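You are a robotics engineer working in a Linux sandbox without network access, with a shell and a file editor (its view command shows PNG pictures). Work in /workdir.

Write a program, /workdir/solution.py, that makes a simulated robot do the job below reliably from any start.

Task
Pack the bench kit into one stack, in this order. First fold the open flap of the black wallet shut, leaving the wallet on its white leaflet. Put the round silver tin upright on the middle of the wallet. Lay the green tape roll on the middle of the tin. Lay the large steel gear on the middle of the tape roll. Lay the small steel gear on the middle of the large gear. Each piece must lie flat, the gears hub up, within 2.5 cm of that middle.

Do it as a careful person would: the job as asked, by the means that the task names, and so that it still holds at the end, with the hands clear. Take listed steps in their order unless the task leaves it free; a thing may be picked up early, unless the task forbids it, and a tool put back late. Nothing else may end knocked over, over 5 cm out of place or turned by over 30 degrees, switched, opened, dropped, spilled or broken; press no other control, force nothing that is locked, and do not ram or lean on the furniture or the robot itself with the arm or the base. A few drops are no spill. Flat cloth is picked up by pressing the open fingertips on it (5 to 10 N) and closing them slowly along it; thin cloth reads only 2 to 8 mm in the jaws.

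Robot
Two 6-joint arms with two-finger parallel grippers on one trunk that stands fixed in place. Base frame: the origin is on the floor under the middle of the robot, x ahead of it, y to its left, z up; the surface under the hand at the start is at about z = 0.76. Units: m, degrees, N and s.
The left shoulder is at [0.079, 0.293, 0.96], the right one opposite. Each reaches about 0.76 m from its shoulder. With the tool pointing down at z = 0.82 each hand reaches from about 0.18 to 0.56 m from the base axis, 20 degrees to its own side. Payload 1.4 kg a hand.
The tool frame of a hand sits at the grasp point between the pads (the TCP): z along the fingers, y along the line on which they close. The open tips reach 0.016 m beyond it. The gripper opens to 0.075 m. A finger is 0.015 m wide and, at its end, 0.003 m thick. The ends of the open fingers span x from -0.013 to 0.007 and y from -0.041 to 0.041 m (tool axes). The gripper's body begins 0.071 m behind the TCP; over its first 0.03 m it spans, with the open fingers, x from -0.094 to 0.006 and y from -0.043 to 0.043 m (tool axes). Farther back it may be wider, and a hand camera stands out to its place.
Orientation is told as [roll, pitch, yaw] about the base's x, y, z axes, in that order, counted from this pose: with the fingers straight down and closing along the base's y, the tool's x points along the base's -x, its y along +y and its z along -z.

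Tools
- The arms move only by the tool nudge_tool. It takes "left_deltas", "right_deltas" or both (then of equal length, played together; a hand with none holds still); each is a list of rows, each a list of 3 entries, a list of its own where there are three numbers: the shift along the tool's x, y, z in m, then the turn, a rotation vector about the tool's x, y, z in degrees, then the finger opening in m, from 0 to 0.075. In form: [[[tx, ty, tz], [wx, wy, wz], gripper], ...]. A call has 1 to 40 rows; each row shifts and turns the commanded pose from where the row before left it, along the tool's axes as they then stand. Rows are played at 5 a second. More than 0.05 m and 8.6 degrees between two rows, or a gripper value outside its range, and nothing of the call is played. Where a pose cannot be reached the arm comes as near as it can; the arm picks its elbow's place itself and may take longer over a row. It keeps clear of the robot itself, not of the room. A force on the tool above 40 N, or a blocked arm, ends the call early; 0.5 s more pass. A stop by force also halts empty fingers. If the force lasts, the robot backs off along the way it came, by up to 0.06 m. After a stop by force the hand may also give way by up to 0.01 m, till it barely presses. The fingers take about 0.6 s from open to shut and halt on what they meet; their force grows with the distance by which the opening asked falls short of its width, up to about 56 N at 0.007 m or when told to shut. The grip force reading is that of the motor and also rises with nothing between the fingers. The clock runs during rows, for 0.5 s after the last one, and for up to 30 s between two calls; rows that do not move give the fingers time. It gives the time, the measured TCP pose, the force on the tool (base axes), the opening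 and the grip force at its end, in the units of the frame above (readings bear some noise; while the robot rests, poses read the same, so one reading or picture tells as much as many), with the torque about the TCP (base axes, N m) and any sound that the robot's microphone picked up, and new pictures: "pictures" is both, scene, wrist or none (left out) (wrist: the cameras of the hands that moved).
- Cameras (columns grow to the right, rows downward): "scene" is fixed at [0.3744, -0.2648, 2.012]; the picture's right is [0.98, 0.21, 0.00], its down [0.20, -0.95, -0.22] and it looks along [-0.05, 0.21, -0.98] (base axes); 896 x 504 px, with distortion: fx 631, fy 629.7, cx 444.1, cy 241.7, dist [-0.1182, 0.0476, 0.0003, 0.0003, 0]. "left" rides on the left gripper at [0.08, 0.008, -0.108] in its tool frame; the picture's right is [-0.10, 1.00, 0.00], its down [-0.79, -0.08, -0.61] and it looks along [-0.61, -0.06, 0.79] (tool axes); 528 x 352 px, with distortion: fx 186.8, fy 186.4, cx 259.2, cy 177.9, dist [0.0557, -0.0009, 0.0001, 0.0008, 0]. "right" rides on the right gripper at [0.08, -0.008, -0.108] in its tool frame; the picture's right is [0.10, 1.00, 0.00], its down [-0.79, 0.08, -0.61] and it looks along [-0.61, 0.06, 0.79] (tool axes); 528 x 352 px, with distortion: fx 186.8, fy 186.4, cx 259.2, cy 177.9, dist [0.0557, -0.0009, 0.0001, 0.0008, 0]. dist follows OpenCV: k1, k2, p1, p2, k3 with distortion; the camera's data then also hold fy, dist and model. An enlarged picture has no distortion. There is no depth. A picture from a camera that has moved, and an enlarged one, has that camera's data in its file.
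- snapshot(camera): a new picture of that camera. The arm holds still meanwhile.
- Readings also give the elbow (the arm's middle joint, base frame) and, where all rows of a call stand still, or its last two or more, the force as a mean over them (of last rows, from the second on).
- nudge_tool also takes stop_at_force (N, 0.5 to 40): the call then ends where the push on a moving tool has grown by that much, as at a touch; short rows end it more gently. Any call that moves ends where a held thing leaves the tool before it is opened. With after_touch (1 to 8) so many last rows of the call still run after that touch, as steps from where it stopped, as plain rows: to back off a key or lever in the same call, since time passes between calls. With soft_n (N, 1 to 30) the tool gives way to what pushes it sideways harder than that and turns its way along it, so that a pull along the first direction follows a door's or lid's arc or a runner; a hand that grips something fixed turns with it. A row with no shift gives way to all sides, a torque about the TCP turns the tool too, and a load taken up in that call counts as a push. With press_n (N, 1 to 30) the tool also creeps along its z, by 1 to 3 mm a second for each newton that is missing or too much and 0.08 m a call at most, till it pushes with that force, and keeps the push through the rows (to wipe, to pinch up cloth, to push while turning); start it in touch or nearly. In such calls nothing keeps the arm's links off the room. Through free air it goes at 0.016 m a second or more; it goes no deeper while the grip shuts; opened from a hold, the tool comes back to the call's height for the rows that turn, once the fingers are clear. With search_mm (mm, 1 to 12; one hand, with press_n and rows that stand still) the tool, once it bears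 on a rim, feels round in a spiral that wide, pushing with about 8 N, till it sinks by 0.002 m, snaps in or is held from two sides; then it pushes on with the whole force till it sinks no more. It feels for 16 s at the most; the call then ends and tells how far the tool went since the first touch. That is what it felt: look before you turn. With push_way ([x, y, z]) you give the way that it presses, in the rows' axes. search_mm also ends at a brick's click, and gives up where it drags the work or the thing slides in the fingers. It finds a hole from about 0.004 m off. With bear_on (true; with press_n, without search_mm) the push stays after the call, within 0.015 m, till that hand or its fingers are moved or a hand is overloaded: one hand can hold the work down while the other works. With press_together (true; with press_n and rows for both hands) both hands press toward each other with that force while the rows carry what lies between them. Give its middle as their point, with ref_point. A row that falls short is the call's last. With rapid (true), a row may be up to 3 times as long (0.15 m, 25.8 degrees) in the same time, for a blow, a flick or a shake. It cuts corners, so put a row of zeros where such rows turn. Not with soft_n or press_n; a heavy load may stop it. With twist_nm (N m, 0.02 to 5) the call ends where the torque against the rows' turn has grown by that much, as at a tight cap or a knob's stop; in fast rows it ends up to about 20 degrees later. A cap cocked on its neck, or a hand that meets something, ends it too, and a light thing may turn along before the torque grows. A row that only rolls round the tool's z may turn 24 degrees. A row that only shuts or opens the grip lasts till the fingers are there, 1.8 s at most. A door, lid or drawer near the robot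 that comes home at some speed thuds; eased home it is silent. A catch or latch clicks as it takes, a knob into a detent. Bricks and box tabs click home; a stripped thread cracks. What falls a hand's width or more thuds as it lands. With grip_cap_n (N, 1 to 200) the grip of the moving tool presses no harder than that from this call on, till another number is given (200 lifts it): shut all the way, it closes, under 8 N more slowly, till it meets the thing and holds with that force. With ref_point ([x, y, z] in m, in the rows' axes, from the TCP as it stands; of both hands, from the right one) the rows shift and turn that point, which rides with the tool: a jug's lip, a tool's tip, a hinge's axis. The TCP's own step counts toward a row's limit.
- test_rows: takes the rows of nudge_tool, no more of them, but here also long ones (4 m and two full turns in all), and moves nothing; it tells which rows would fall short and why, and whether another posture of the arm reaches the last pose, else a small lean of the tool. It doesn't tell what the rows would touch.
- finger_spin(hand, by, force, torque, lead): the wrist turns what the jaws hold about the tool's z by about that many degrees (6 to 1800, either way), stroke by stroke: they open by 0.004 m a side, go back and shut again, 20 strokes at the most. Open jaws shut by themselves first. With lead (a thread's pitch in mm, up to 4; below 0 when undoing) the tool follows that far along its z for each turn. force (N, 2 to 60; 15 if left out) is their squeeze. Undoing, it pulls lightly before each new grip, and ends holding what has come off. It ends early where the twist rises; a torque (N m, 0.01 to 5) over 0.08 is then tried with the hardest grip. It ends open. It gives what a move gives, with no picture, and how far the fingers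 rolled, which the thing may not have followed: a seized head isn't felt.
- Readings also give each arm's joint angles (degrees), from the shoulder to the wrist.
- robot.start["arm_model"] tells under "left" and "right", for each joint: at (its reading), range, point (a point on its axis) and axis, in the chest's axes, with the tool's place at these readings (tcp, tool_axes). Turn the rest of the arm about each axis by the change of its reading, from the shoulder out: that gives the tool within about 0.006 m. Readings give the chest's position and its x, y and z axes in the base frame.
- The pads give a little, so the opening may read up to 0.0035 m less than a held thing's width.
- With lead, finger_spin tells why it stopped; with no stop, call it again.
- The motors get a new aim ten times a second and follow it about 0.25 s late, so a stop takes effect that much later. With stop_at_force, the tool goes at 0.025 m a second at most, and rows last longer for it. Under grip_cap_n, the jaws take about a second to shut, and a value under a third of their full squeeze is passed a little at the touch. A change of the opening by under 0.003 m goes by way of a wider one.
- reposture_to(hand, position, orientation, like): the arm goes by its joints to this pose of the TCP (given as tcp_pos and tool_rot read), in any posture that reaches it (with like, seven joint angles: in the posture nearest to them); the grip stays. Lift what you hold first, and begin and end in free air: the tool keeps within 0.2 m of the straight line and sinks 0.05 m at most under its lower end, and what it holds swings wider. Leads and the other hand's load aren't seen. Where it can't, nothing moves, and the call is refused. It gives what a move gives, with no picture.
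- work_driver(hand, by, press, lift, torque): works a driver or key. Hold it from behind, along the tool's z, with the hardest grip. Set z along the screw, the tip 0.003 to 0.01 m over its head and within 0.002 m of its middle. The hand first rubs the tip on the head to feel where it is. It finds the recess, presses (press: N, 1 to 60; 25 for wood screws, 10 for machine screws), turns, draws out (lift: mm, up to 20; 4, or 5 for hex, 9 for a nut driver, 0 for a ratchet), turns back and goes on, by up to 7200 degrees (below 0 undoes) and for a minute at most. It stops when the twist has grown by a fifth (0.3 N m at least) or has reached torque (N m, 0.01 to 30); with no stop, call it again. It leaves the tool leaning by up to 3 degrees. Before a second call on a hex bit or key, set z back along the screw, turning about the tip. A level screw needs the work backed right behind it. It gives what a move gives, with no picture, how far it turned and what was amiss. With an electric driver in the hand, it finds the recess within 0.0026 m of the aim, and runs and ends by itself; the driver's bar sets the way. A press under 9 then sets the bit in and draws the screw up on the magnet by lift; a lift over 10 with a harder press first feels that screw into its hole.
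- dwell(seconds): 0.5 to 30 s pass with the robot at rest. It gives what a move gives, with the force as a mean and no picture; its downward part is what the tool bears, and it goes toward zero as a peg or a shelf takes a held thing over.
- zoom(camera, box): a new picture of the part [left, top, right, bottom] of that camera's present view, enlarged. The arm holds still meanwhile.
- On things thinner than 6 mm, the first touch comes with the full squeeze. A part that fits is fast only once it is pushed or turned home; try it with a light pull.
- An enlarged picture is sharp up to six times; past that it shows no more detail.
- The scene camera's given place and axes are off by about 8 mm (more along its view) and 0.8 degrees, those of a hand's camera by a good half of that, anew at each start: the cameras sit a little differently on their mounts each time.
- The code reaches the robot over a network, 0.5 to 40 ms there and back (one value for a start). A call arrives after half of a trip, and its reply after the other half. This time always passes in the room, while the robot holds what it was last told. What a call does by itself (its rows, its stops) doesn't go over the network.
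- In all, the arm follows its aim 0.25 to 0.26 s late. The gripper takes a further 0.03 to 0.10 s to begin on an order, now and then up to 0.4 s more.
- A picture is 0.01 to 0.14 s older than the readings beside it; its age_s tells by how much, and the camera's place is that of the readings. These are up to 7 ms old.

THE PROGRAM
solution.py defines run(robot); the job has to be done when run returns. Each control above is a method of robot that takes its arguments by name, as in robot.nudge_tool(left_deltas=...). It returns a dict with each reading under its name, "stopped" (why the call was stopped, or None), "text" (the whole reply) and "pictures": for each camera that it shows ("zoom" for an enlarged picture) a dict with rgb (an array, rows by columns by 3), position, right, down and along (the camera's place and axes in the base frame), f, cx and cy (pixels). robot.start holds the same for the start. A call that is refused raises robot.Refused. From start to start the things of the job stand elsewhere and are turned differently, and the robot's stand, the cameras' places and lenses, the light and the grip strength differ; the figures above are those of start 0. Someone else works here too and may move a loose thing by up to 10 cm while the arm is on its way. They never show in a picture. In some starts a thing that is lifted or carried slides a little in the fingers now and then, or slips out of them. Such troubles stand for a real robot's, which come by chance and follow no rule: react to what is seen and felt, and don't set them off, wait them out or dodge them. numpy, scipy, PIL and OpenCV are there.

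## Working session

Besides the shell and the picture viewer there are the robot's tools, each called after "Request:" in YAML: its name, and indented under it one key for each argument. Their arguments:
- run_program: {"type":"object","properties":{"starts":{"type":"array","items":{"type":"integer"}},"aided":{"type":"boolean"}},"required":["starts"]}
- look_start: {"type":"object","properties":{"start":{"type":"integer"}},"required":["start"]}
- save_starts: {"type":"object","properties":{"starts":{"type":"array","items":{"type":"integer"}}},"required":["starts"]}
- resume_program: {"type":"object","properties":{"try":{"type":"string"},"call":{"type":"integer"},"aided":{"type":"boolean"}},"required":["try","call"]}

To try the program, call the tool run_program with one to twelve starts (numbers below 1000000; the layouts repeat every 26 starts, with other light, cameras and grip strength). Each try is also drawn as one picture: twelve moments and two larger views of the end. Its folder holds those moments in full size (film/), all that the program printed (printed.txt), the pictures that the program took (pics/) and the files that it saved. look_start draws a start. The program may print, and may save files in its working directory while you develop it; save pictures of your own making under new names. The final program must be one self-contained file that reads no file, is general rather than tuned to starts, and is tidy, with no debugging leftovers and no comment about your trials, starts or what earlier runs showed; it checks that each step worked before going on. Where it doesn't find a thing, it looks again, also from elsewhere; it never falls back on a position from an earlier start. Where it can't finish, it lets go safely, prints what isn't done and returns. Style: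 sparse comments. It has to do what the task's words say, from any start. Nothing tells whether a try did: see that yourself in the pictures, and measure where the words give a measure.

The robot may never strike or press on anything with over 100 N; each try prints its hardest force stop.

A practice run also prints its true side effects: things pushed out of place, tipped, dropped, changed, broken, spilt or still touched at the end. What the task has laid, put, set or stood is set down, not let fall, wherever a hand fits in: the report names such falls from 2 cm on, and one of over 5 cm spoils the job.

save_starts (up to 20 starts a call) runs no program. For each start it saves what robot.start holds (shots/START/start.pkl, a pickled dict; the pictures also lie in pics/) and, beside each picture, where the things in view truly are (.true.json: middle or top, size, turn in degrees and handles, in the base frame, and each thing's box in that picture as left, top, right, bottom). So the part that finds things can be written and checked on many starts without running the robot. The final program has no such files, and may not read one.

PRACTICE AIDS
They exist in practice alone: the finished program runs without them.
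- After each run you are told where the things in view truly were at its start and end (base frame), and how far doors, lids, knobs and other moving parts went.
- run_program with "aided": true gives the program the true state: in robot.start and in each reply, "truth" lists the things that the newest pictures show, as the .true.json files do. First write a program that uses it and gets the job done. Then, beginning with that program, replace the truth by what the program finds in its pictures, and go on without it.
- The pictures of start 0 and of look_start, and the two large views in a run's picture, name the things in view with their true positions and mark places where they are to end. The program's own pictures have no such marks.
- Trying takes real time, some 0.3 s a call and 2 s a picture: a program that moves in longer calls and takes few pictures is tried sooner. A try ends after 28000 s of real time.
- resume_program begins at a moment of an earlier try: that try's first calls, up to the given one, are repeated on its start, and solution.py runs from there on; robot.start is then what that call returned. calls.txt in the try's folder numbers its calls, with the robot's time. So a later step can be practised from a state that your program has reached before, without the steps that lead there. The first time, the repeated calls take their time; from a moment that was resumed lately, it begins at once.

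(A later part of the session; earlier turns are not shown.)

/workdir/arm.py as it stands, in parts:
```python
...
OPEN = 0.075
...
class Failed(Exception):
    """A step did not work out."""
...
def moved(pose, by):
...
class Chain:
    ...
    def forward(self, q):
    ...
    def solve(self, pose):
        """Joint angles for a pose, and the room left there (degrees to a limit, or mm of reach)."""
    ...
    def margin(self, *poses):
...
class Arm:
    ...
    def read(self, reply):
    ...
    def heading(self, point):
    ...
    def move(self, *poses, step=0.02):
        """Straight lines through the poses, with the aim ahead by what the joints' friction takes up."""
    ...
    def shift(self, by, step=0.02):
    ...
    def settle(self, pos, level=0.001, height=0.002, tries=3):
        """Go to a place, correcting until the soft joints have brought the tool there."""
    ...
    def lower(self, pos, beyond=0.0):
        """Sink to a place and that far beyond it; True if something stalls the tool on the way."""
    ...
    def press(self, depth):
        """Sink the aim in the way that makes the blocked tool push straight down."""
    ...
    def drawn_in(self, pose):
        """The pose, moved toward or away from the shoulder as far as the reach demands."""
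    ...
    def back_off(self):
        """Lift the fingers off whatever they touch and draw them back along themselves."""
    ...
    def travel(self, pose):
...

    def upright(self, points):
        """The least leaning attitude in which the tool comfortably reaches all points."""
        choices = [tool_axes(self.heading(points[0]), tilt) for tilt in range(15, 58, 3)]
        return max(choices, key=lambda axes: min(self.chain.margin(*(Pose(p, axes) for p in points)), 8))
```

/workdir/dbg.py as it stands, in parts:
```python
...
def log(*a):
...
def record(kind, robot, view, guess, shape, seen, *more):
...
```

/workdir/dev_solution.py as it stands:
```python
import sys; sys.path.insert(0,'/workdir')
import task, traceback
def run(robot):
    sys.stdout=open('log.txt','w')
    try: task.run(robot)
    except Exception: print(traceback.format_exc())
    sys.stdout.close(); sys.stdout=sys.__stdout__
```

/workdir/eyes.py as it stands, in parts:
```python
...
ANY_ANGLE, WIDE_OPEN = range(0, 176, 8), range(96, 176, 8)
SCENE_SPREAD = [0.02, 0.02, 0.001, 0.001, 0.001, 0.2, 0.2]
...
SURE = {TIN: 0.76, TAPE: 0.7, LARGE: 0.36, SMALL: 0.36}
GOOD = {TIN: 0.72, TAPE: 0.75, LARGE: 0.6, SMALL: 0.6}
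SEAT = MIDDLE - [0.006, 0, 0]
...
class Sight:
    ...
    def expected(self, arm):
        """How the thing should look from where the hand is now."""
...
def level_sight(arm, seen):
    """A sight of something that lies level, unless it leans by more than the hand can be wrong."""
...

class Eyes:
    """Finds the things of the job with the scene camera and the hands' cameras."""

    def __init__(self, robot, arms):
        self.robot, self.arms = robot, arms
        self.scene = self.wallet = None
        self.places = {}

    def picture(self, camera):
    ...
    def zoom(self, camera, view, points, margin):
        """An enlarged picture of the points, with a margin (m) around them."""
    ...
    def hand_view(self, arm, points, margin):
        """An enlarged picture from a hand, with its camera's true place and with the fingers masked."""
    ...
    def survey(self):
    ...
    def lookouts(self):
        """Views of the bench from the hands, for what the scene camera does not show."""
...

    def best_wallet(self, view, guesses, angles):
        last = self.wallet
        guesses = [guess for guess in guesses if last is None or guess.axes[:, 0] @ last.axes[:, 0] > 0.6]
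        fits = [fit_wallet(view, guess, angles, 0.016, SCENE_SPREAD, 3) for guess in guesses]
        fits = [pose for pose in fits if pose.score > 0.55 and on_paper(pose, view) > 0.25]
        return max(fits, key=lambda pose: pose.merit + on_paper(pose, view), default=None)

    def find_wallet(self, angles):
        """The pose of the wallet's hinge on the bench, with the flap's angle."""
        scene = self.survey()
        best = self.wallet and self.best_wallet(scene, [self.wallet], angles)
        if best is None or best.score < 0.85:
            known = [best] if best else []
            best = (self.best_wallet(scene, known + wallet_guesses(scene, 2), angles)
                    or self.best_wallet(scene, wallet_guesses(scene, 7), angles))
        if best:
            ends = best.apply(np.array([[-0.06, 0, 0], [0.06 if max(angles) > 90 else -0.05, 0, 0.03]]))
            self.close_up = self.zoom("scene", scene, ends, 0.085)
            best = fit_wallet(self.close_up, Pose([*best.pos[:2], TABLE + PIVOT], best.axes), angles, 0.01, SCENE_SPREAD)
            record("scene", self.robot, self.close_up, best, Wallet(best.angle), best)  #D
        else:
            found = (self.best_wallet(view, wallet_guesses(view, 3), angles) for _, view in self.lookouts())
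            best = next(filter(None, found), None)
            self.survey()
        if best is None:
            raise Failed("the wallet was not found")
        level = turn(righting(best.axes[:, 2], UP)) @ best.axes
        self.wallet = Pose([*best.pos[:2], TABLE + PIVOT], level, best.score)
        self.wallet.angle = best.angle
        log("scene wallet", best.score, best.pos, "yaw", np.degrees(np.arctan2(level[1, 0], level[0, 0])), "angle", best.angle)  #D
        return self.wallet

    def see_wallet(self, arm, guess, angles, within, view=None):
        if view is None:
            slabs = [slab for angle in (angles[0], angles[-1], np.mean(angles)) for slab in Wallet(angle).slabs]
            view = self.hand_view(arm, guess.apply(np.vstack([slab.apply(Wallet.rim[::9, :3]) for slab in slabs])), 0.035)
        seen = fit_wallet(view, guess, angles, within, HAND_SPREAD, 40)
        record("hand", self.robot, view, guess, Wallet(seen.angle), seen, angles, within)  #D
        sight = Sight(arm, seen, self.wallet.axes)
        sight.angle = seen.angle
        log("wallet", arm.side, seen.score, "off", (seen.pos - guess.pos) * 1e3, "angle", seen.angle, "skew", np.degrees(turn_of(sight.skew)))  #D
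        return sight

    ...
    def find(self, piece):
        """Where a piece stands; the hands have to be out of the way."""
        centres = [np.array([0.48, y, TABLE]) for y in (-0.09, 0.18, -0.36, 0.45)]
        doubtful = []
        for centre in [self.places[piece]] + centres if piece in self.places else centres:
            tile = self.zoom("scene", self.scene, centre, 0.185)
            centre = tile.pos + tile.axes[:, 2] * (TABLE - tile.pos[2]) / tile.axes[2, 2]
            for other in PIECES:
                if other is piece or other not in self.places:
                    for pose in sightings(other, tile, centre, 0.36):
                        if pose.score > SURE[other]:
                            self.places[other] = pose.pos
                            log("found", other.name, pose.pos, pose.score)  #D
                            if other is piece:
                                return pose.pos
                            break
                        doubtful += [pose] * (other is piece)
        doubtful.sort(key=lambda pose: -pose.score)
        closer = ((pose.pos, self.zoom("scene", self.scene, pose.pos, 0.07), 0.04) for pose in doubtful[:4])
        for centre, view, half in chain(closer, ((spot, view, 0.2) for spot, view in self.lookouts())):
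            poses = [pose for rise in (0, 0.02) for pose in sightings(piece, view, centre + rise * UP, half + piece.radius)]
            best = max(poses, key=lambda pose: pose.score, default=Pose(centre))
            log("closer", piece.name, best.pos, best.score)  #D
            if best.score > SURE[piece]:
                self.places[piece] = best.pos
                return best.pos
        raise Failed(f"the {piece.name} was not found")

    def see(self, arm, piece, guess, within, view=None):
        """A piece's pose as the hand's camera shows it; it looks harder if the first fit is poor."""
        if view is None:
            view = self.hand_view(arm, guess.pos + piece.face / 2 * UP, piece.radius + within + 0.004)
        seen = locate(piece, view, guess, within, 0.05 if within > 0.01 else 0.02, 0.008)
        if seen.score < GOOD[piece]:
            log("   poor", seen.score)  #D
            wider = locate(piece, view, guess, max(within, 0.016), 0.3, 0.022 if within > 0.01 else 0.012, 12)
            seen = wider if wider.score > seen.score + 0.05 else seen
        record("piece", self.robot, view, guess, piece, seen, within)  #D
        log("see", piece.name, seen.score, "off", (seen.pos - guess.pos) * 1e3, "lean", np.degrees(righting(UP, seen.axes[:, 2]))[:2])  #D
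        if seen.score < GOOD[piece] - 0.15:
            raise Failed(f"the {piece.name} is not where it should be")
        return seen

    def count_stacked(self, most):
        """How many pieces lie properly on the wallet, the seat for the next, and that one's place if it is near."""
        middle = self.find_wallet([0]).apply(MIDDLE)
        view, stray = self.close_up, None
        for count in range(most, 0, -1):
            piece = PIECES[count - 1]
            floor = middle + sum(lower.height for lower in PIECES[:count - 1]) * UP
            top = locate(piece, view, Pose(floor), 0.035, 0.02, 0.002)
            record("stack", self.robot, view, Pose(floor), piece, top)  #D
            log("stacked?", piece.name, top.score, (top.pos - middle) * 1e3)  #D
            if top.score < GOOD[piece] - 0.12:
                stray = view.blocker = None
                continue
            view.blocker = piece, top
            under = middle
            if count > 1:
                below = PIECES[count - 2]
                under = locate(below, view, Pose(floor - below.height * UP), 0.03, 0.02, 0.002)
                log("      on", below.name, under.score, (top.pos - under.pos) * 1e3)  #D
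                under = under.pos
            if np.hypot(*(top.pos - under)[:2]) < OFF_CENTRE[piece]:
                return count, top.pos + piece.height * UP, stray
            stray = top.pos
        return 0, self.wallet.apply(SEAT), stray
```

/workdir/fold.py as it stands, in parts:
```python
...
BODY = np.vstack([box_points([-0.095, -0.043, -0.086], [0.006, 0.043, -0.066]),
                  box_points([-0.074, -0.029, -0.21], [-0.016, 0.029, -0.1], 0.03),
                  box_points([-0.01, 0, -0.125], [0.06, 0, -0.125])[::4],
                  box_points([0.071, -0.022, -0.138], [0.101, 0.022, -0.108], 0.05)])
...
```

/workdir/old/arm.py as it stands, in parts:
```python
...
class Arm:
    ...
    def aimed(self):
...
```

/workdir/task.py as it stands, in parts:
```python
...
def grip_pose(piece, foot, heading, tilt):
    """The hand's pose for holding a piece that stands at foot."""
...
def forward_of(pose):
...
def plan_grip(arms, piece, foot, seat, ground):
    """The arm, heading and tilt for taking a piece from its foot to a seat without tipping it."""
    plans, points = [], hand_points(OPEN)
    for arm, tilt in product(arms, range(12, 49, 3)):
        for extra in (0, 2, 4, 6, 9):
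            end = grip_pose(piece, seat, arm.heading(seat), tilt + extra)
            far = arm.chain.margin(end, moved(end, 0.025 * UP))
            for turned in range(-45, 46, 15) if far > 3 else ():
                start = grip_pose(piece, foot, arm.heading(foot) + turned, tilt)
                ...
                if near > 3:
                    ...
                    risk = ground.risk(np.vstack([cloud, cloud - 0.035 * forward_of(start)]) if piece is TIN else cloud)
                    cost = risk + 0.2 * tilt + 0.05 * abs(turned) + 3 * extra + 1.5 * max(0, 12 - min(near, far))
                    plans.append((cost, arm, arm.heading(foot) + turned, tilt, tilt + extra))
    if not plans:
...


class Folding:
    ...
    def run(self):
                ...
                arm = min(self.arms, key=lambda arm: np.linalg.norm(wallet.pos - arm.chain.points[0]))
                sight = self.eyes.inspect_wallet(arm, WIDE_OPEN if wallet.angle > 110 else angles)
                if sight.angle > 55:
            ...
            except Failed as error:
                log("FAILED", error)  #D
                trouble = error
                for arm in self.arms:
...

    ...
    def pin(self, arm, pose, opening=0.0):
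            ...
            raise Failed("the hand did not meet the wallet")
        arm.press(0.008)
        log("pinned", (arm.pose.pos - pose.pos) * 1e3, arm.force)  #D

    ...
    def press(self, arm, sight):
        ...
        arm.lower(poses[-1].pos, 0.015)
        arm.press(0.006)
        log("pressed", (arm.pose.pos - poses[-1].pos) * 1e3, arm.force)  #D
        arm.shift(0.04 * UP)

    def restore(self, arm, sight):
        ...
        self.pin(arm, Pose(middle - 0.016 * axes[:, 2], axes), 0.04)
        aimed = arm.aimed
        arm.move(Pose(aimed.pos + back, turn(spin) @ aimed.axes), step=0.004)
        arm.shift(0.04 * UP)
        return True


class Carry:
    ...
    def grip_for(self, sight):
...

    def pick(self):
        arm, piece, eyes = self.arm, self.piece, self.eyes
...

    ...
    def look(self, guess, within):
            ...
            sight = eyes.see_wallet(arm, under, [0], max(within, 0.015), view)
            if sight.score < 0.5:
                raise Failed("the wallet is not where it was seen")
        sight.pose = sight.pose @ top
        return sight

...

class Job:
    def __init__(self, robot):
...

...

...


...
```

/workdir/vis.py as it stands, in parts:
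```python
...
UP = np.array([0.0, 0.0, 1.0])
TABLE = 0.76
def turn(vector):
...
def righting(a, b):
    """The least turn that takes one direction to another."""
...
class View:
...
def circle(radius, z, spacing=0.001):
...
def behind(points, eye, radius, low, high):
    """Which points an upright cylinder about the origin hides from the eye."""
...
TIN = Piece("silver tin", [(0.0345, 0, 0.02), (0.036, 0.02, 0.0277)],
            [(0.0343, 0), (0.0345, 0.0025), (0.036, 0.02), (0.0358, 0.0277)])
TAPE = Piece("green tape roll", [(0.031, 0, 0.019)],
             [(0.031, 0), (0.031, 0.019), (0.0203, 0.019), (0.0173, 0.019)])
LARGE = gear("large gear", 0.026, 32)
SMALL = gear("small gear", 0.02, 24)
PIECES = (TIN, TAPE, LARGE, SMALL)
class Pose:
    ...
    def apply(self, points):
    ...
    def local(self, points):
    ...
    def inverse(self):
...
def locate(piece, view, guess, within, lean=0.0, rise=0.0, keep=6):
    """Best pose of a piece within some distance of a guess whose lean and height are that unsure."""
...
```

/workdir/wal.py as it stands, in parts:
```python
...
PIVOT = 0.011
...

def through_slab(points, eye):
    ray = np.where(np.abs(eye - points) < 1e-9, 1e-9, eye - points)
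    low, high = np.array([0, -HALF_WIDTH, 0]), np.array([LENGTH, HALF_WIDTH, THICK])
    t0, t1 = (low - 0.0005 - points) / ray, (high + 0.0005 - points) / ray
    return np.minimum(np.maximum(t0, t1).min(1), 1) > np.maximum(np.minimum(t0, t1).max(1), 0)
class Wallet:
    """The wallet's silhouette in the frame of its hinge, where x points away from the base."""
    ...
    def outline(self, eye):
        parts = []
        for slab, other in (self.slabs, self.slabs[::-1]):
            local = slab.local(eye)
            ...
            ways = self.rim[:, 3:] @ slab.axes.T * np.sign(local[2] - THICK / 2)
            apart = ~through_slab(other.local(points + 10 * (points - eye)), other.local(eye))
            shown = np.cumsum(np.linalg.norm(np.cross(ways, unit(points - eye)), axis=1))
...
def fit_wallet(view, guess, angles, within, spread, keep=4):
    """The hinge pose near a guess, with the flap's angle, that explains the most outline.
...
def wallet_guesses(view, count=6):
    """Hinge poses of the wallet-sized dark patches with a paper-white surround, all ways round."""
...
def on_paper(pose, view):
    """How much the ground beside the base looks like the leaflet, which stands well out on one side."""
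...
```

View /workdir/m.png

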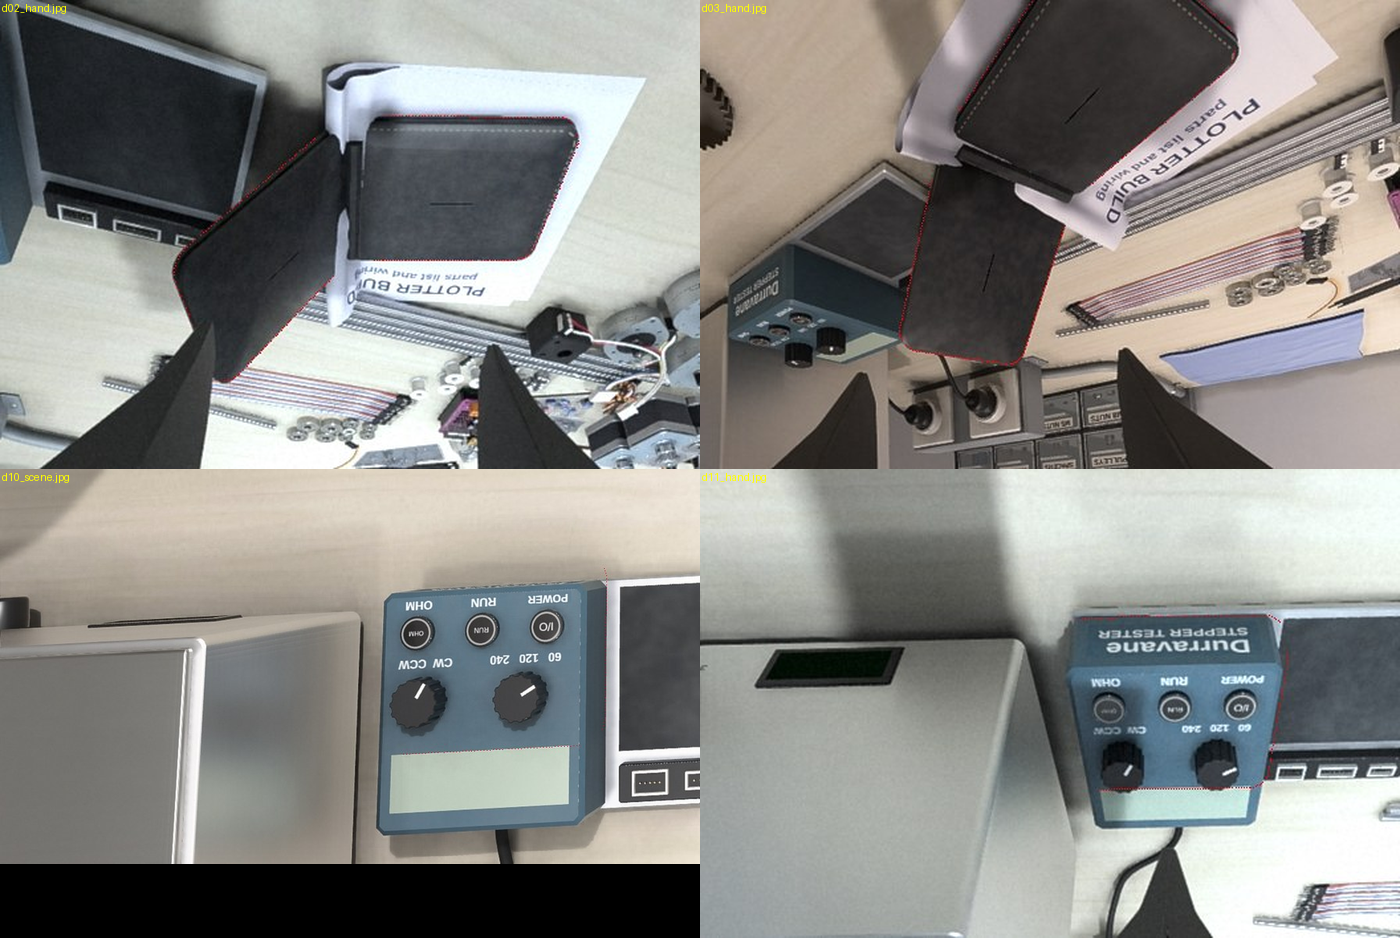

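```bash
cd /workdir && ls runs/021_start9/pics | head -40 | tr '\n' ' '; cat runs/021_start9/pics/$(ls runs/021_start9/pics | grep scene.json | head -1) | head -30 | tr -d '\n ' | cut -c1-600; echo; cat > t_trk.py <<'E'
import pickle,sys,glob,time,json
from eyes import *
from PIL import Image
def load(f):
    j=json.load(open(f[:-4]+'.json')); j['rgb']=np.array(Image.open(f).convert('RGB')); return View(j)
if __name__=='__main__':
  for s in sys.argv[1:]:
    F=sorted(glob.glob(f'runs/021_start{s}/pics/*_scene.png'))[:8]
    for i,f in enumerate(F):
        v=load(f); angles=WIDE_OPEN if i<=1 else ANY_ANGLE if i<4 else [0]
        if i==0: continue
        t=time.time();R=[]
        for g in wallet_guesses(v,4):
            p=fit_wallet(v,g,angles,.016,SCENE_SPREAD,3)
            if p.score>.5: R.append((p.merit+on_paper(p,v),'%s y%.0f a%.0f s%.2f m%.2f p%.2f'%(np.round(p.pos[:2],2),np.degrees(np.arctan2(p.axes[1,0],p.axes[0,0])),p.angle,p.score,p.merit,on_paper(p,v))))
        print(s,f[-13:-10],len(angles),' | '.join(r[1] for r in sorted(R)[::-1][:3]))
E
python3 t_trk.py 0 1 4 6 > a.txt & python3 t_trk.py 9 12 17 20 > b.txt; wait; cat a.txt b.txt
```

```text
000_left.json 000_left.png 000_right.json 000_right.png 000_scene.json 000_scene.png 004_left.json 004_left.png 005_zoom.json 005_zoom.png 006_right.json 006_right.png 007_zoom.json 007_zoom.png 008_scene.json 008_scene.png 009_zoom.json 009_zoom.png 013_zoom.json 013_zoom.png 019_zoom.json 019_zoom.png 042_zoom.json 042_zoom.png 049_zoom.json 049_zoom.png 055_zoom.json 055_zoom.png 067_zoom.json 067_zoom.png 083_scene.json 083_scene.png 084_zoom.json 084_zoom.png 088_zoom.json 088_zoom.png 110_scene.json 110_scene.png 111_zoom.json 111_zoom.png {"position":[0.5589,-0.0486,1.6943],"right":[0.0569,0.9984,0.0],"down":[0.9733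,-0.0555,-0.2226],"along":[-0.2222,0.0127,-0.9749],"f":445.7,"cx":444.1,"cy":241.7,"fy":444.8,"dist":[-0.1182,0.0476,0.0003,0.0003,0],"model":"radial","age_s":0.048}

0 008 10 [0.56 0.04] y84 a159 s1.00 m1.22 p0.89 | [0.56 0.05] y-99 a163 s0.84 m0.83 p0.00 | [ 0.56 -0.17] y180 a97 s0.80 m0.41 p0.37
0 085 22 [0.56 0.04] y90 a28 s1.00 m0.62 p0.75 | [ 0.56 -0.07] y-89 a18 s0.91 m0.51 p0.72 | [ 0.56 -0.17] y180 a97 s0.83 m0.44 p0.37
0 110 22 [0.56 0.04] y90 a4 s1.00 m0.59 p0.86 | [ 0.56 -0.08] y-89 a5 s0.93 m0.51 p0.86 | [ 0.56 -0.17] y180 a97 s0.80 m0.41 p0.37
0 118 1 [0.56 0.04] y90 a0 s1.00 m0.57 p0.90 | [ 0.56 -0.07] y-90 a0 s0.92 m0.49 p0.89 | [ 0.67 -0.17] y-0 a0 s0.95 m0.34 p0.39
0 168 1 [0.56 0.04] y90 a0 s1.00 m0.57 p0.88 | [ 0.56 -0.07] y-89 a0 s0.99 m0.56 p0.88 | [ 0.67 -0.17] y-0 a0 s0.95 m0.34 p0.38
0 208 1 [ 0.57 -0.06] y-80 a0 s0.90 m0.48 p0.84 | [0.55 0.05] y99 a0 s0.81 m0.37 p0.83 | [0.97 0.2 ] y119 a0 s0.54 m0.07 p0.59
0 217 1 [ 0.57 -0.06] y-80 a0 s0.90 m0.48 p0.84 | [0.55 0.05] y99 a0 s0.80 m0.37 p0.84 | [0.97 0.2 ] y119 a0 s0.54 m0.07 p0.57
1 008 10 [ 0.66 -0.06] y-81 a174 s0.89 m0.95 p1.00 | [ 0.66 -0.05] y98 a120 s0.72 m0.55 p0.12 | [ 0.67 -0.14] y94 a109 s0.59 m0.27 p0.28
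1 079 22 [ 0.65 -0.05] y-88 a15 s1.00 m0.60 p1.00 | [0.65 0.07] y93 a14 s0.98 m0.55 p1.00 | [0.71 0.02] y8 a28 s0.86 m0.48 p0.35
1 106 22 [ 0.65 -0.05] y-89 a108 s0.87 m0.61 p1.00 | [0.64 0.07] y97 a0 s0.94 m0.33 p0.98 | [0.71 0.02] y6 a7 s0.94 m0.39 p0.40
1 115 1 [0.64 0.07] y96 a0 s0.95 m0.33 p0.98 | [ 0.65 -0.05] y-89 a0 s1.00 m0.20 p0.99 | [0.58 0.  ] y-174 a0 s0.94 m0.51 p0.42
1 171 1 [0.64 0.07] y97 a0 s0.99 m0.36 p0.96 | [ 0.65 -0.04] y-89 a0 s1.00 m0.20 p1.00 | [1.04 0.17] y120 a0 s0.54 m0.10 p0.72
1 231 1 [ 0.64 -0.04] y-89 a0 s1.00 m0.37 p0.89 | [0.63 0.06] y91 a0 s0.73 m0.19 p0.94 | [1.04 0.17] y120 a0 s0.54 m0.10 p0.72
1 284 1 [ 0.65 -0.02] y-90 a0 s1.00 m0.37 p0.88 | [0.65 0.07] y95 a0 s0.74 m0.19 p0.89 | [1.04 0.17] y120 a0 s0.55 m0.10 p0.72
4 008 10 [ 0.39 -0.09] y143 a115 s0.85 m0.80 p0.90 | [ 0.48 -0.16] y-36 a95 s0.77 m0.37 p0.91 | [ 0.42 -0.11] y-34 a141 s0.73 m0.54 p0.44
4 074 22 [ 0.39 -0.09] y146 a29 s0.97 m0.58 p0.88 | [ 0.48 -0.15] y-32 a39 s0.96 m0.54 p0.84 | [ 0.4  -0.17] y-123 a10 s0.82 m0.41 p0.31
4 099 22 [ 0.4 -0.1] y144 a56 s0.83 m0.45 p0.91 | [ 0.49 -0.16] y-36 a96 s0.83 m0.44 p0.91 | [ 0.41 -0.18] y-127 a39 s0.77 m0.38 p0.61
4 107 1 [ 0.4 -0.1] y144 a0 s0.97 m0.35 p0.90 | [ 0.49 -0.16] y-35 a0 s0.94 m0.34 p0.91 | [ 0.48 -0.07] y54 a0 s0.57 m0.13 p0.44
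4 150 1 [ 0.4 -0.1] y144 a0 s0.97 m0.35 p0.90 | [ 0.49 -0.16] y-35 a0 s0.95 m0.34 p0.91 | [ 0.48 -0.07] y54 a0 s0.57 m0.13 p0.44
4 192 1 [ 0.4 -0.1] y144 a0 s0.97 m0.35 p0.90 | [ 0.49 -0.16] y-35 a0 s0.95 m0.34 p0.91 | [ 0.48 -0.07] y54 a0 s0.58 m0.13 p0.44
4 236 1 [ 0.4 -0.1] y144 a0 s0.97 m0.35 p0.90 | [ 0.49 -0.16] y-35 a0 s0.95 m0.34 p0.91 | [ 0.48 -0.07] y54 a0 s0.57 m0.13 p0.44
6 008 10 [0.45 0.49] y69 a166 s0.84 m0.88 p0.99 | [0.45 0.49] y-111 a175 s0.84 m0.84 p0.11 | [0.58 0.33] y-136 a91 s0.68 m0.27 p0.43
6 058 22 [0.43 0.41] y82 a104 s0.99 m1.00 p1.00 | [0.42 0.37] y-98 a131 s0.92 m0.89 p0.52 | [0.41 0.31] y-94 a38 s0.67 m0.17 p0.97
6 098 22 [0.42 0.35] y69 a91 s0.99 m0.90 p0.99 | [0.39 0.28] y-110 a107 s0.92 m0.78 p0.86 | [0.38 0.25] y-111 a88 s0.69 m0.28 p0.99
6 161 1 [0.38 0.24] y-107 a0 s1.00 m0.37 p0.99 | [0.72 0.25] y-45 a0 s0.97 m0.53 p0.49 | [0.64 0.33] y135 a0 s0.86 m0.44 p0.50
6 185 1 [0.72 0.25] y-45 a0 s0.96 m0.53 p0.49 | [0.64 0.33] y135 a0 s0.86 m0.44 p0.50 | [0.34 0.31] y165 a0 s0.99 m0.35 p0.43
6 198 1 [0.72 0.25] y-45 a0 s0.96 m0.53 p0.49 | [0.64 0.33] y135 a0 s0.87 m0.44 p0.50 | [0.34 0.31] y165 a0 s0.99 m0.34 p0.43
6 211 1 [0.72 0.25] y-45 a0 s0.96 m0.53 p0.49 | [0.64 0.33] y135 a0 s0.86 m0.43 p0.50 | [0.34 0.31] y165 a0 s0.99 m0.35 p0.43
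9 008 10 [ 0.64 -0.13] y-72 a124 s0.90 m0.89 p0.71 | [ 0.63 -0.11] y112 a137 s0.75 m0.61 p0.26 | [ 0.63 -0.28] y90 a97 s0.56 m0.13 p0.30
9 083 22 [ 0.64 -0.12] y-75 a38 s1.00 m0.59 p0.71 | [ 0.61 -0.02] y107 a44 s0.94 m0.53 p0.75 | [ 0.57 -0.1 ] y-164 a0 s0.97 m0.34 p0.43
9 110 22 [ 0.61 -0.01] y105 a46 s0.89 m0.50 p0.73 | [ 0.64 -0.12] y-76 a52 s0.86 m0.47 p0.73 | [ 0.59 -0.23] y179 a0 s0.90 m0.47 p0.26
9 118 1 [ 0.61 -0.01] y104 a0 s1.00 m0.36 p0.71 | [ 0.64 -0.12] y-77 a0 s1.00 m0.20 p0.69 | [ 0.59 -0.23] y179 a0 s0.88 m0.45 p0.25
9 162 1 [ 0.62 -0.  ] y101 a0 s1.00 m0.36 p0.72 | [ 0.64 -0.12] y-80 a0 s1.00 m0.20 p0.72 | [ 0.59 -0.23] y179 a0 s0.88 m0.45 p0.25
9 171 1 [ 0.62 -0.  ] y101 a0 s1.00 m0.36 p0.76 | [ 0.64 -0.12] y-80 a0 s1.00 m0.20 p0.76 | [ 0.59 -0.23] y179 a0 s0.88 m0.45 p0.26
9 180 1 [ 0.62 -0.  ] y101 a0 s1.00 m0.36 p0.76 | [ 0.64 -0.12] y-80 a0 s1.00 m0.20 p0.76 | [ 0.59 -0.23] y179 a0 s0.88 m0.45 p0.26
12 008 10 [ 0.5  -0.04] y-43 a147 s0.83 m0.84 p0.85 | [ 0.5  -0.04] y136 a175 s0.82 m0.83 p0.03
12 086 22 [0.42 0.04] y136 a88 s0.97 m0.60 p0.89 | [ 0.5  -0.03] y-45 a48 s1.00 m0.60 p0.88 | [ 0.65 -0.14] y0 a0 s0.85 m0.42 p0.27
12 116 22 [ 0.5  -0.03] y-44 a12 s1.00 m0.39 p0.89 | [0.41 0.05] y137 a88 s0.55 m0.11 p0.89 | [0.5  0.06] y46 a47 s0.76 m0.37 p0.43
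12 124 1 [0.41 0.05] y144 a0 s0.88 m0.29 p0.82 | [ 0.5  -0.03] y-44 a0 s1.00 m0.15 p0.88 | [ 0.65 -0.14] y-0 a0 s0.93 m0.50 p0.24
12 182 1 [ 0.49 -0.03] y-45 a0 s1.00 m0.15 p0.87 | [0.41 0.05] y144 a0 s0.80 m0.23 p0.79 | [ 0.65 -0.14] y-0 a0 s0.93 m0.50 p0.23
12 250 1 [ 0.49 -0.03] y-43 a0 s1.00 m0.15 p0.84 | [0.41 0.05] y142 a0 s1.00 m0.17 p0.77 | [ 0.65 -0.14] y-0 a0 s0.93 m0.50 p0.23
12 302 1 [0.41 0.05] y143 a0 s0.92 m0.31 p0.85 | [ 0.49 -0.03] y-43 a0 s1.00 m0.15 p0.88 | [ 1.2  -0.21] y-1 a0 s0.62 m0.17 p0.47
17 008 10 [0.68 0.07] y0 a156 s0.93 m1.05 p0.98 | [0.68 0.07] y-178 a175 s0.85 m0.89 p0.17 | [ 0.73 -0.14] y-0 a96 s0.70 m0.20 p0.07
17 086 22 [0.68 0.05] y-9 a87 s1.00 m0.71 p1.00 | [0.57 0.06] y172 a0 s0.99 m0.39 p1.00 | [ 0.61 -0.01] y-99 a1 s0.95 m0.35 p0.38
17 144 22 [0.67 0.05] y-11 a26 s1.00 m0.62 p0.77 | [0.56 0.07] y169 a12 s0.83 m0.42 p0.79 | [0.62 0.12] y79 a2 s1.00 m0.37 p0.40
17 167 1 [0.66 0.04] y-16 a0 s1.00 m0.57 p0.98 | [0.55 0.07] y164 a0 s0.96 m0.37 p0.98 | [ 0.58 -0.  ] y-106 a0 s0.64 m0.19 p0.54
17 174 1 [0.66 0.04] y-16 a0 s1.00 m0.57 p0.98 | [0.55 0.07] y164 a0 s0.96 m0.37 p0.98 | [ 0.58 -0.  ] y-106 a0 s0.64 m0.20 p0.54
17 217 1 [0.66 0.05] y-12 a0 s0.99 m0.56 p0.98 | [0.56 0.07] y168 a0 s0.84 m0.28 p0.98 | [0.61 0.12] y78 a0 s0.95 m0.33 p0.52
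17 222 1 [0.66 0.05] y-12 a0 s0.99 m0.56 p0.98 | [0.56 0.07] y168 a0 s0.83 m0.28 p0.99 | [0.61 0.12] y78 a0 s0.95 m0.33 p0.51
20 008 10 [0.64 0.02] y-22 a157 s0.97 m1.12 p0.96 | [0.64 0.02] y159 a145 s0.92 m1.01 p0.27 | [ 0.62 -0.18] y90 a150 s0.58 m0.29 p0.27
20 081 22 [0.66 0.02] y-16 a148 s0.98 m1.13 p0.95 | [0.55 0.05] y163 a62 s0.67 m0.26 p0.96 | [0.65 0.02] y166 a139 s0.82 m0.78 p0.31
20 149 22 [0.65 0.02] y-16 a29 s1.00 m0.61 p0.82 | [0.55 0.05] y165 a32 s0.87 m0.49 p0.85 | [0.63 0.1 ] y77 a24 s0.83 m0.44 p0.35
20 172 1 [0.64 0.01] y-23 a0 s1.00 m0.37 p0.97 | [0.54 0.06] y157 a0 s0.93 m0.31 p0.97 | [ 0.7  -0.13] y1 a0 s0.96 m0.33 p0.39
20 179 1 [0.64 0.01] y-23 a0 s1.00 m0.37 p0.97 | [0.54 0.06] y157 a0 s0.93 m0.32 p0.97 | [ 0.7  -0.13] y1 a0 s0.96 m0.33 p0.39
20 217 1 [0.64 0.01] y-23 a0 s1.00 m0.38 p0.93 | [0.54 0.06] y157 a0 s0.83 m0.25 p0.93 | [ 0.56 -0.02] y-113 a0 s0.72 m0.28 p0.45
20 262 1 [0.64 0.01] y-23 a0 s1.00 m0.37 p0.95 | [0.54 0.06] y157 a0 s0.93 m0.31 p0.94 | [ 0.56 -0.02] y-113 a0 s0.63 m0.19 p0.50
```

```bash
cd /workdir && python3 - <<'E'
s=open('wal.py').read()
s=s.replace("def through_slab(points, eye):","def through_slab(points, eye, slack):")
s=s.replace("t0, t1 = (low - 0.0005 - points) / ray, (high + 0.0005 - points) / ray","t0, t1 = (low - slack - points) / ray, (high + slack - points) / ray")
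s=s.replace("for slab, other in (self.slabs, self.slabs[::-1]):","for slab, other, slack in ((*self.slabs, 0.0005), (*self.slabs[::-1], -0.0005)):")
s=s.replace("other.local(points + 10 * (points - eye)), other.local(eye))","other.local(points + 10 * (points - eye)), other.local(eye), slack)")
open('wal.py','w').write(s)

s=open('eyes.py').read()
s=s.replace("GOOD = {TIN: 0.72, TAPE: 0.75, LARGE: 0.6, SMALL: 0.6}","GOOD = {TIN: 0.74, TAPE: 0.78, LARGE: 0.58, SMALL: 0.6}")
a=s.index('    def best_wallet');b=s.index('    def see_wallet')
s=s[:a]+'''    def best_wallet(self, view, guesses, angles):
        last = self.wallet
        if last:
            guesses = [guess for guess in guesses
                       if guess.axes[:, 0] @ last.axes[:, 0] > 0.6 and np.linalg.norm(guess.pos - last.pos) < 0.18]
        fits = [fit_wallet(view, guess, angles, 0.016, SCENE_SPREAD, 3) for guess in guesses]
        fits = [pose for pose in fits if pose.score > 0.55 and on_paper(pose, view) > 0.45]
        return max(fits, key=lambda pose: pose.merit + 2 * on_paper(pose, view), default=None)

    def find_wallet(self, angles):
        """The pose of the wallet's hinge on the bench, with the flap's angle."""
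        scene = self.survey()
        best = self.wallet and self.best_wallet(scene, [self.wallet], angles)
        if best is None:
            best = (self.best_wallet(scene, wallet_guesses(scene, 3), angles)
                    or self.best_wallet(scene, wallet_guesses(scene, 8), angles))
        elif best.score < 0.85:
            best = self.best_wallet(scene, [best] + wallet_guesses(scene, 8), angles) or best
        if best is None:
            found = (self.best_wallet(view, wallet_guesses(view, 3), angles) for _, view in self.lookouts())
            best = next(filter(None, found), None)
            scene = self.survey()
        if best is None:
            raise Failed("the wallet was not found")
        ends = best.apply(np.array([[-0.06, 0, 0], [0.06 if max(angles) > 90 else -0.05, 0, 0.03]]))
        self.close_up = self.zoom("scene", scene, ends, 0.085)
        closer = fit_wallet(self.close_up, Pose([*best.pos[:2], TABLE + PIVOT], best.axes), angles, 0.01, SCENE_SPREAD)
        record("scene", self.robot, self.close_up, best, Wallet(closer.angle), closer)  #D
        best = closer if closer.score > 0.6 else best
        level = turn(righting(best.axes[:, 2], UP)) @ best.axes
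        self.wallet = Pose([*best.pos[:2], TABLE + PIVOT], level, best.score)
        self.wallet.angle = best.angle
        log("scene wallet", best.score, best.pos, "yaw", np.degrees(np.arctan2(level[1, 0], level[0, 0])), "angle", best.angle)  #D
        return self.wallet

'''+s[b:]
s=s.replace('''        if sight.score < 0.5:
            raise Failed("the wallet is not where it was seen")
        return sight
''','''        if sight.score < 0.6:
            raise Failed("the wallet is not where it was seen")
        return sight
''')
s=s.replace('''                            self.places[other] = pose.pos
                            log("found", other.name, pose.pos, pose.score)  #D
                            if other is piece:
                                return pose.pos
''','''                            self.places[other] = grounded(pose.pos, tile)
                            log("found", other.name, pose.pos, pose.score)  #D
                            if other is piece:
                                return self.places[piece]
''')
s=s.replace('''                self.places[piece] = best.pos
                return best.pos
''','''                self.places[piece] = grounded(best.pos, view)
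                return self.places[piece]
''')
s=s.replace('''class Eyes:''','''def grounded(point, view):
    """The point slid along the line of sight onto the bench, unless it clearly lies higher."""
    if point[2] > TABLE + 0.013:
        return point
    return view.pos + (point - view.pos) * (TABLE - view.pos[2]) / (point[2] - view.pos[2])


class Eyes:''')
a=s.index('    def see(self');b=s.index('    def count_stacked')
s=s[:a]+'''    def see(self, arm, piece, guess, within, view=None):
        """A piece's pose as the hand's camera shows it, or None; it looks harder if the first fit is poor."""
        if view is None:
            view = self.hand_view(arm, guess.pos + piece.face / 2 * UP, piece.radius + within + 0.004)
        rough = within > 0.01
        seen = locate(piece, view, guess, within, *((0.08, 0.014, 12) if rough else (0.024, 0.008, 5)))
        if seen.score < GOOD[piece]:
            log("   poor", seen.score)  #D
            wider = locate(piece, view, guess, max(within, 0.016), 0.3, 0.024 if rough else 0.012, 12)
            seen = wider if wider.score > seen.score + 0.04 else seen
        record("piece", self.robot, view, guess, piece, seen, within)  #D
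        log("see", piece.name, seen.score, "off", (seen.pos - guess.pos) * 1e3, "lean", np.degrees(righting(UP, seen.axes[:, 2]))[:2])  #D
        return seen if seen.score > GOOD[piece] - (0.03 if rough else 0.1) else None

'''+s[b:]
s=s.replace('''        self.scene = self.wallet = None''','''        self.scene = self.close_up = self.wallet = None''')
open('eyes.py','w').write(s)

s=open('task.py').read()
s=s.replace("cost = risk + 0.2 * tilt +","cost = risk + 0.2 * abs(tilt - 24) +")
s=s.replace('''                log("FAILED", error)  #D
''','''                fail(error)  #D
''')
s=s.replace("        arm.press(0.008)\n","        arm.press(0.002)\n").replace("        arm.press(0.006)\n","")
s=s.replace('''        aimed = arm.aimed
        arm.move(Pose(aimed.pos + back, turn(spin) @ aimed.axes), step=0.004)
''','''        arm.move(Pose(arm.pose.pos + back, turn(spin) @ arm.axes), step=0.004)
''')
a=s.index('    def pick(self)');b=s.index('class Job')
s=s[:a]+'''    def spot(self, guess, within):
        seen = self.eyes.see(self.arm, self.piece, guess, within)
        return seen and level_sight(self.arm, seen)

    def pick(self):
        arm, piece = self.arm, self.piece
        grip = grip_pose(piece, self.foot, self.heading, self.tilt)
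        back = -forward_of(grip)
        arm.opening = OPEN
        arm.travel(arm.drawn_in(moved(grip, 0.075 * UP + 0.02 * back)))
        sight = self.spot(Pose(self.foot), 0.04)
        if not sight:
            raise Failed(f"the {piece.name} is not where it was seen")
        # The tin only just fits the jaws, so they come at it from behind.
        offset = 0.035 * back + 0.006 * UP if piece is TIN else (piece.height + 0.008) * UP
        ready = moved(self.grip_for(sight), offset)
        arm.move(arm.drawn_in(moved(ready, 0.035 * UP)), ready, step=0.015)
        arm.settle(ready.pos, 0.002, 0.004, 1)
        sight = self.spot(sight.expected(arm), 0.008)
        if not sight:
            raise Failed(f"the {piece.name} has moved")
        grip = self.grip_for(sight)
        if piece is TIN:
            for way in (0.028, 0.018, 0.009, 0):
                arm.settle(grip.pos + way * back, 0.0009, 0.004, 2)
        else:
            arm.settle(np.r_[grip.pos[:2], arm.pose.pos[2]], 0.002, 0.01, 1)
            arm.lower(grip.pos)
        log("at grip", (arm.pose.pos - grip.pos) * 1e3, arm.force)  #D
        self.taken, self.held = arm.here, arm.pose.inverse() @ sight.expected(arm)
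        self.held.pos[1] = 0
        arm.grip(0, grip_cap_n=35)
        log("gripped", arm.width * 1e3)  #D
        self.check_grip()
        arm.shift(0.035 * UP, 0.012)

    def check_grip(self):
        if abs(self.arm.width + 0.0015 - 2 * self.piece.radius) > 0.005:
            raise Failed(f"the {self.piece.name} is not properly in the fingers")

    def look(self, guess, within):
        """Measure the piece in the hand and sight the seat below it, if that shows, in one picture."""
        arm, piece, eyes = self.arm, self.piece, self.eyes
        self.check_grip()
        below = None if piece is TIN else PIECES[PIECES.index(piece) - 1]
        top = Pose(below.height * UP if below else SEAT)
        under, hanging = guess @ top.inverse(), arm.pose @ self.held
        rim = circle(below.radius + within, 0, 0.02)[:, :3] if below else Wallet(0).slabs[0].apply(Wallet.rim[::9, :3])
        points = np.vstack([under.apply(rim), hanging.apply(circle(piece.radius, piece.face, 0.02)[:, :3])])
        view = eyes.hand_view(arm, points, 0.012 if below else 0.02)
        hanging = eyes.see(arm, piece, hanging, 0.006, view)
        if not hanging:
            raise Failed(f"the {piece.name} has slid too far in the fingers")
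        self.held, view.blocker = arm.pose.inverse() @ hanging, (piece, hanging)
        if below:
            seen = eyes.see(arm, below, under, within, view)
            sight = seen and level_sight(arm, seen)
        else:
            sight = eyes.see_wallet(arm, under, [0], max(within, 0.012), view)
        if not sight or not below and sight.score < 0.7:
            return None
        sight.pose = sight.pose @ top
        return sight

    def over(self, sight, gap, axes):
        """Where the tool has to be, in that attitude, for the piece to hang that high over its seat."""
        return Pose(sight.pose.pos + gap * UP - sight.skew @ axes @ self.held.pos, axes)

    def approach(self):
        """Carry the piece to where the camera sees the seat past it."""
        arm, wallet = self.arm, self.eyes.wallet
        end = grip_pose(self.piece, self.seat, arm.heading(self.seat), self.end_tilt)
        # The leaflet curls over the hinge, so from that side only the wallet's far end can be sighted.
        curled = self.piece is TIN and wallet.axes[:, 0] @ forward_of(end) < -0.4
        for height in (0.11, 0.13) if curled else (0.05, 0.1):
            arm.carry(arm.drawn_in(moved(end, height * (UP - 0.03 * (self.end_tilt - 27) * forward_of(end)))))
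            sight = self.look(Pose(self.seat, wallet.axes), 0.035)
            if sight:
                return sight, curled
        raise Failed("the stack is not where it was seen")

    def place(self):
        arm, piece = self.arm, self.piece
        (sight, curled), resting = self.approach(), False
        for turns in range(8):
            tip = righting((arm.pose @ self.held).axes[:, 2], sight.expected(arm).axes[:, 2])
            miss = self.over(sight, 0, arm.pose.axes).pos - arm.pose.pos
            aside, level, gap = np.hypot(*miss[:2]), np.linalg.norm(tip) < 0.2, -miss[2]
            log("place", turns, "miss", miss * 1e3, "tip", np.degrees(tip)[:2])  #D
            if level and (resting or gap < 0.003) and aside < (0.003 if piece is SMALL else 0.005):
                return
            if level and not resting and 0.003 < gap < 0.018 and aside < 0.006:
                resting = arm.lower(self.over(sight, 0, arm.pose.axes).pos, 0.012 if curled else 0.0005)
            else:
                self.line_up(sight, tip)
                resting = False
            fresh = self.look(sight.expected(arm), 0.008)
            sight = sight if curled or not fresh else fresh
        raise Failed(f"the {piece.name} could not be lined up with the stack")

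    def line_up(self, sight, tip):
        """Hang the piece a little over its seat, as level as the reach allows."""
        arm = self.arm
        for share in (1, 0.8, 0.6, 0.4, 0.2, 0):
            axes = turn(share * tip) @ arm.pose.axes
            pose = self.over(sight, 0.024, axes)
            lowest = self.over(sight, 0, axes).apply(BODY)[:, 2].min()
            if arm.chain.margin(pose) > 2 and lowest > TABLE + 0.025:
                break
        if (1 - share) * np.linalg.norm(tip) > 0.18:
            raise Failed(f"the {self.piece.name} has turned too far in the fingers")
        clear = moved(arm.here, max(pose.pos[2] - arm.pose.pos[2], 0) * UP)
        pose = Pose(pose.pos, turn(share * tip) @ arm.axes)
        arm.move(clear, pose, moved(pose, -0.012 * UP), step=0.012)

    def put_back(self):
        arm, taken = self.arm, self.taken
        if np.linalg.norm(arm.pose.pos - taken.pos) > 0.01:
            arm.shift(0.02 * UP)
            arm.carry(moved(taken, 0.04 * UP))
            arm.lower(taken.pos, 0.012)

    def release(self):
        arm, back = self.arm, -forward_of(self.arm.pose)
        if arm.width < 0.006:
            arm.back_off()
            return
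        arm.grip(max(2 * self.piece.radius, arm.width) + 0.012)
        first = moved(arm.here, 0.006 * UP + 0.03 * back if self.piece is TIN else 0.02 * UP)
        arm.move(first, step=0.006)
        arm.move(arm.drawn_in(moved(first, 0.035 * UP + 0.02 * back)))


'''+s[b:]
open('task.py','w').write(s)

s=open('arm.py').read()
s=s.replace('''    def upright(self, points):''','''    def carry(self, pose):
        """Round the shoulder to a pose, all the way at its height or the present one, whichever is greater."""
        height = max(pose.pos[2], self.pose.pos[2])
        ends = [self.drawn_in(Pose([*p.pos[:2], height], p.axes)) for p in (self.here, pose)]
        first, last = (self.chain.solve(end)[0] for end in ends)
        count = 2 + int(np.linalg.norm(ends[1].pos - ends[0].pos) / 0.08)
        way = [self.chain.forward(q) for q in np.linspace(first, last, count)]
        self.move(*(Pose([*p.pos[:2], height], p.axes) for p in way), pose)

    def upright(self, points):''')
open('arm.py','w').write(s)
s=open('dbg.py').read()
s+='''FAILS=[0]
def fail(error):
    log("FAILED",error); FAILS[0]+=1
    if FAILS[0]>=LIMIT[0]: raise KeyError('too many failures')
LIMIT=[3]
'''
open('dbg.py','w').write(s)
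E
grep -n "aimed\|\.reply" *.py | grep -v "^t_\|^old\|^lib0\|^solution"; cp dev_solution.py solution.py; python3 -c "import task"; python3 t_trk.py 1 4 | cut -c1-150
```

```text
1 008 10 [ 0.66 -0.06] y-81 a174 s0.89 m0.95 p1.00 | [ 0.66 -0.05] y98 a120 s0.72 m0.55 p0.12 | [ 0.67 -0.14] y94 a109 s0.59 m0.27 p0.28
1 079 22 [ 0.65 -0.05] y-88 a15 s0.99 m0.61 p1.00 | [0.65 0.07] y93 a10 s0.97 m0.56 p1.00 | [0.71 0.02] y8 a28 s0.85 m0.47 p0.35
1 106 22 [ 0.65 -0.05] y-89 a108 s0.87 m0.61 p1.00 | [0.65 0.07] y92 a0 s0.96 m0.52 p1.00 | [0.58 0.01] y-178 a3 s0.96 m0.55 p0.40
1 115 1 [ 0.65 -0.05] y-89 a0 s0.98 m0.56 p1.00 | [0.65 0.07] y92 a0 s0.96 m0.52 p1.00 | [0.71 0.01] y1 a0 s0.92 m0.50 p0.61
1 171 1 [ 0.65 -0.04] y-89 a0 s1.00 m0.58 p1.00 | [0.65 0.07] y92 a0 s1.00 m0.56 p1.00 | [ 0.75 -0.2 ] y0 a0 s0.93 m0.51 p0.31
1 231 1 [ 0.64 -0.04] y-89 a0 s1.00 m0.58 p0.88 | [0.63 0.06] y91 a0 s0.83 m0.39 p0.93 | [ 0.75 -0.2 ] y0 a0 s0.93 m0.51 p0.31
1 284 1 [ 0.65 -0.02] y-90 a0 s1.00 m0.58 p0.88 | [0.65 0.07] y91 a0 s0.85 m0.41 p0.97 | [ 0.75 -0.2 ] y0 a0 s0.93 m0.51 p0.32
4 008 10 [ 0.39 -0.09] y143 a115 s0.85 m0.80 p0.90 | [ 0.48 -0.16] y-36 a95 s0.76 m0.37 p0.91 | [ 0.42 -0.11] y-34 a141 s0.73 m0.54 p0.44
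4 074 22 [ 0.39 -0.09] y146 a29 s0.96 m0.58 p0.89 | [ 0.48 -0.15] y-32 a39 s0.96 m0.54 p0.84 | [ 0.59 -0.25] y-180 a23 s0.89 m0.48 p0.34
4 099 22 [ 0.49 -0.16] y-35 a0 s0.93 m0.51 p0.90 | [ 0.4 -0.1] y144 a0 s0.98 m0.51 p0.90 | [ 0.41 -0.18] y-127 a39 s0.76 m0.37 p0.61
4 107 1 [ 0.4 -0.1] y144 a0 s0.98 m0.54 p0.90 | [ 0.49 -0.16] y-36 a0 s0.93 m0.52 p0.90 | [ 0.71 -0.25] y0 a0 s0.95 m0.53 p0.38
4 150 1 [ 0.4 -0.1] y144 a0 s0.98 m0.54 p0.90 | [ 0.49 -0.16] y-36 a0 s0.94 m0.52 p0.90 | [ 0.71 -0.25] y0 a0 s0.95 m0.53 p0.39
4 192 1 [ 0.4 -0.1] y144 a0 s0.98 m0.54 p0.90 | [ 0.49 -0.16] y-36 a0 s0.94 m0.52 p0.90 | [ 0.71 -0.25] y0 a0 s0.95 m0.53 p0.38
4 236 1 [ 0.4 -0.1] y144 a0 s0.98 m0.54 p0.90 | [ 0.49 -0.16] y-36 a0 s0.94 m0.52 p0.90 | [ 0.71 -0.25] y0 a0 s0.95 m0.53 p0.37
```

```bash
cd /workdir && sed -i 's/sight = self.eyes.inspect_wallet(arm, WIDE_OPEN if wallet.angle > 110 else angles)/sight = self.eyes.inspect_wallet(arm, angles)/' task.py && python3 -c "import task"
```

```text
(no output)
```

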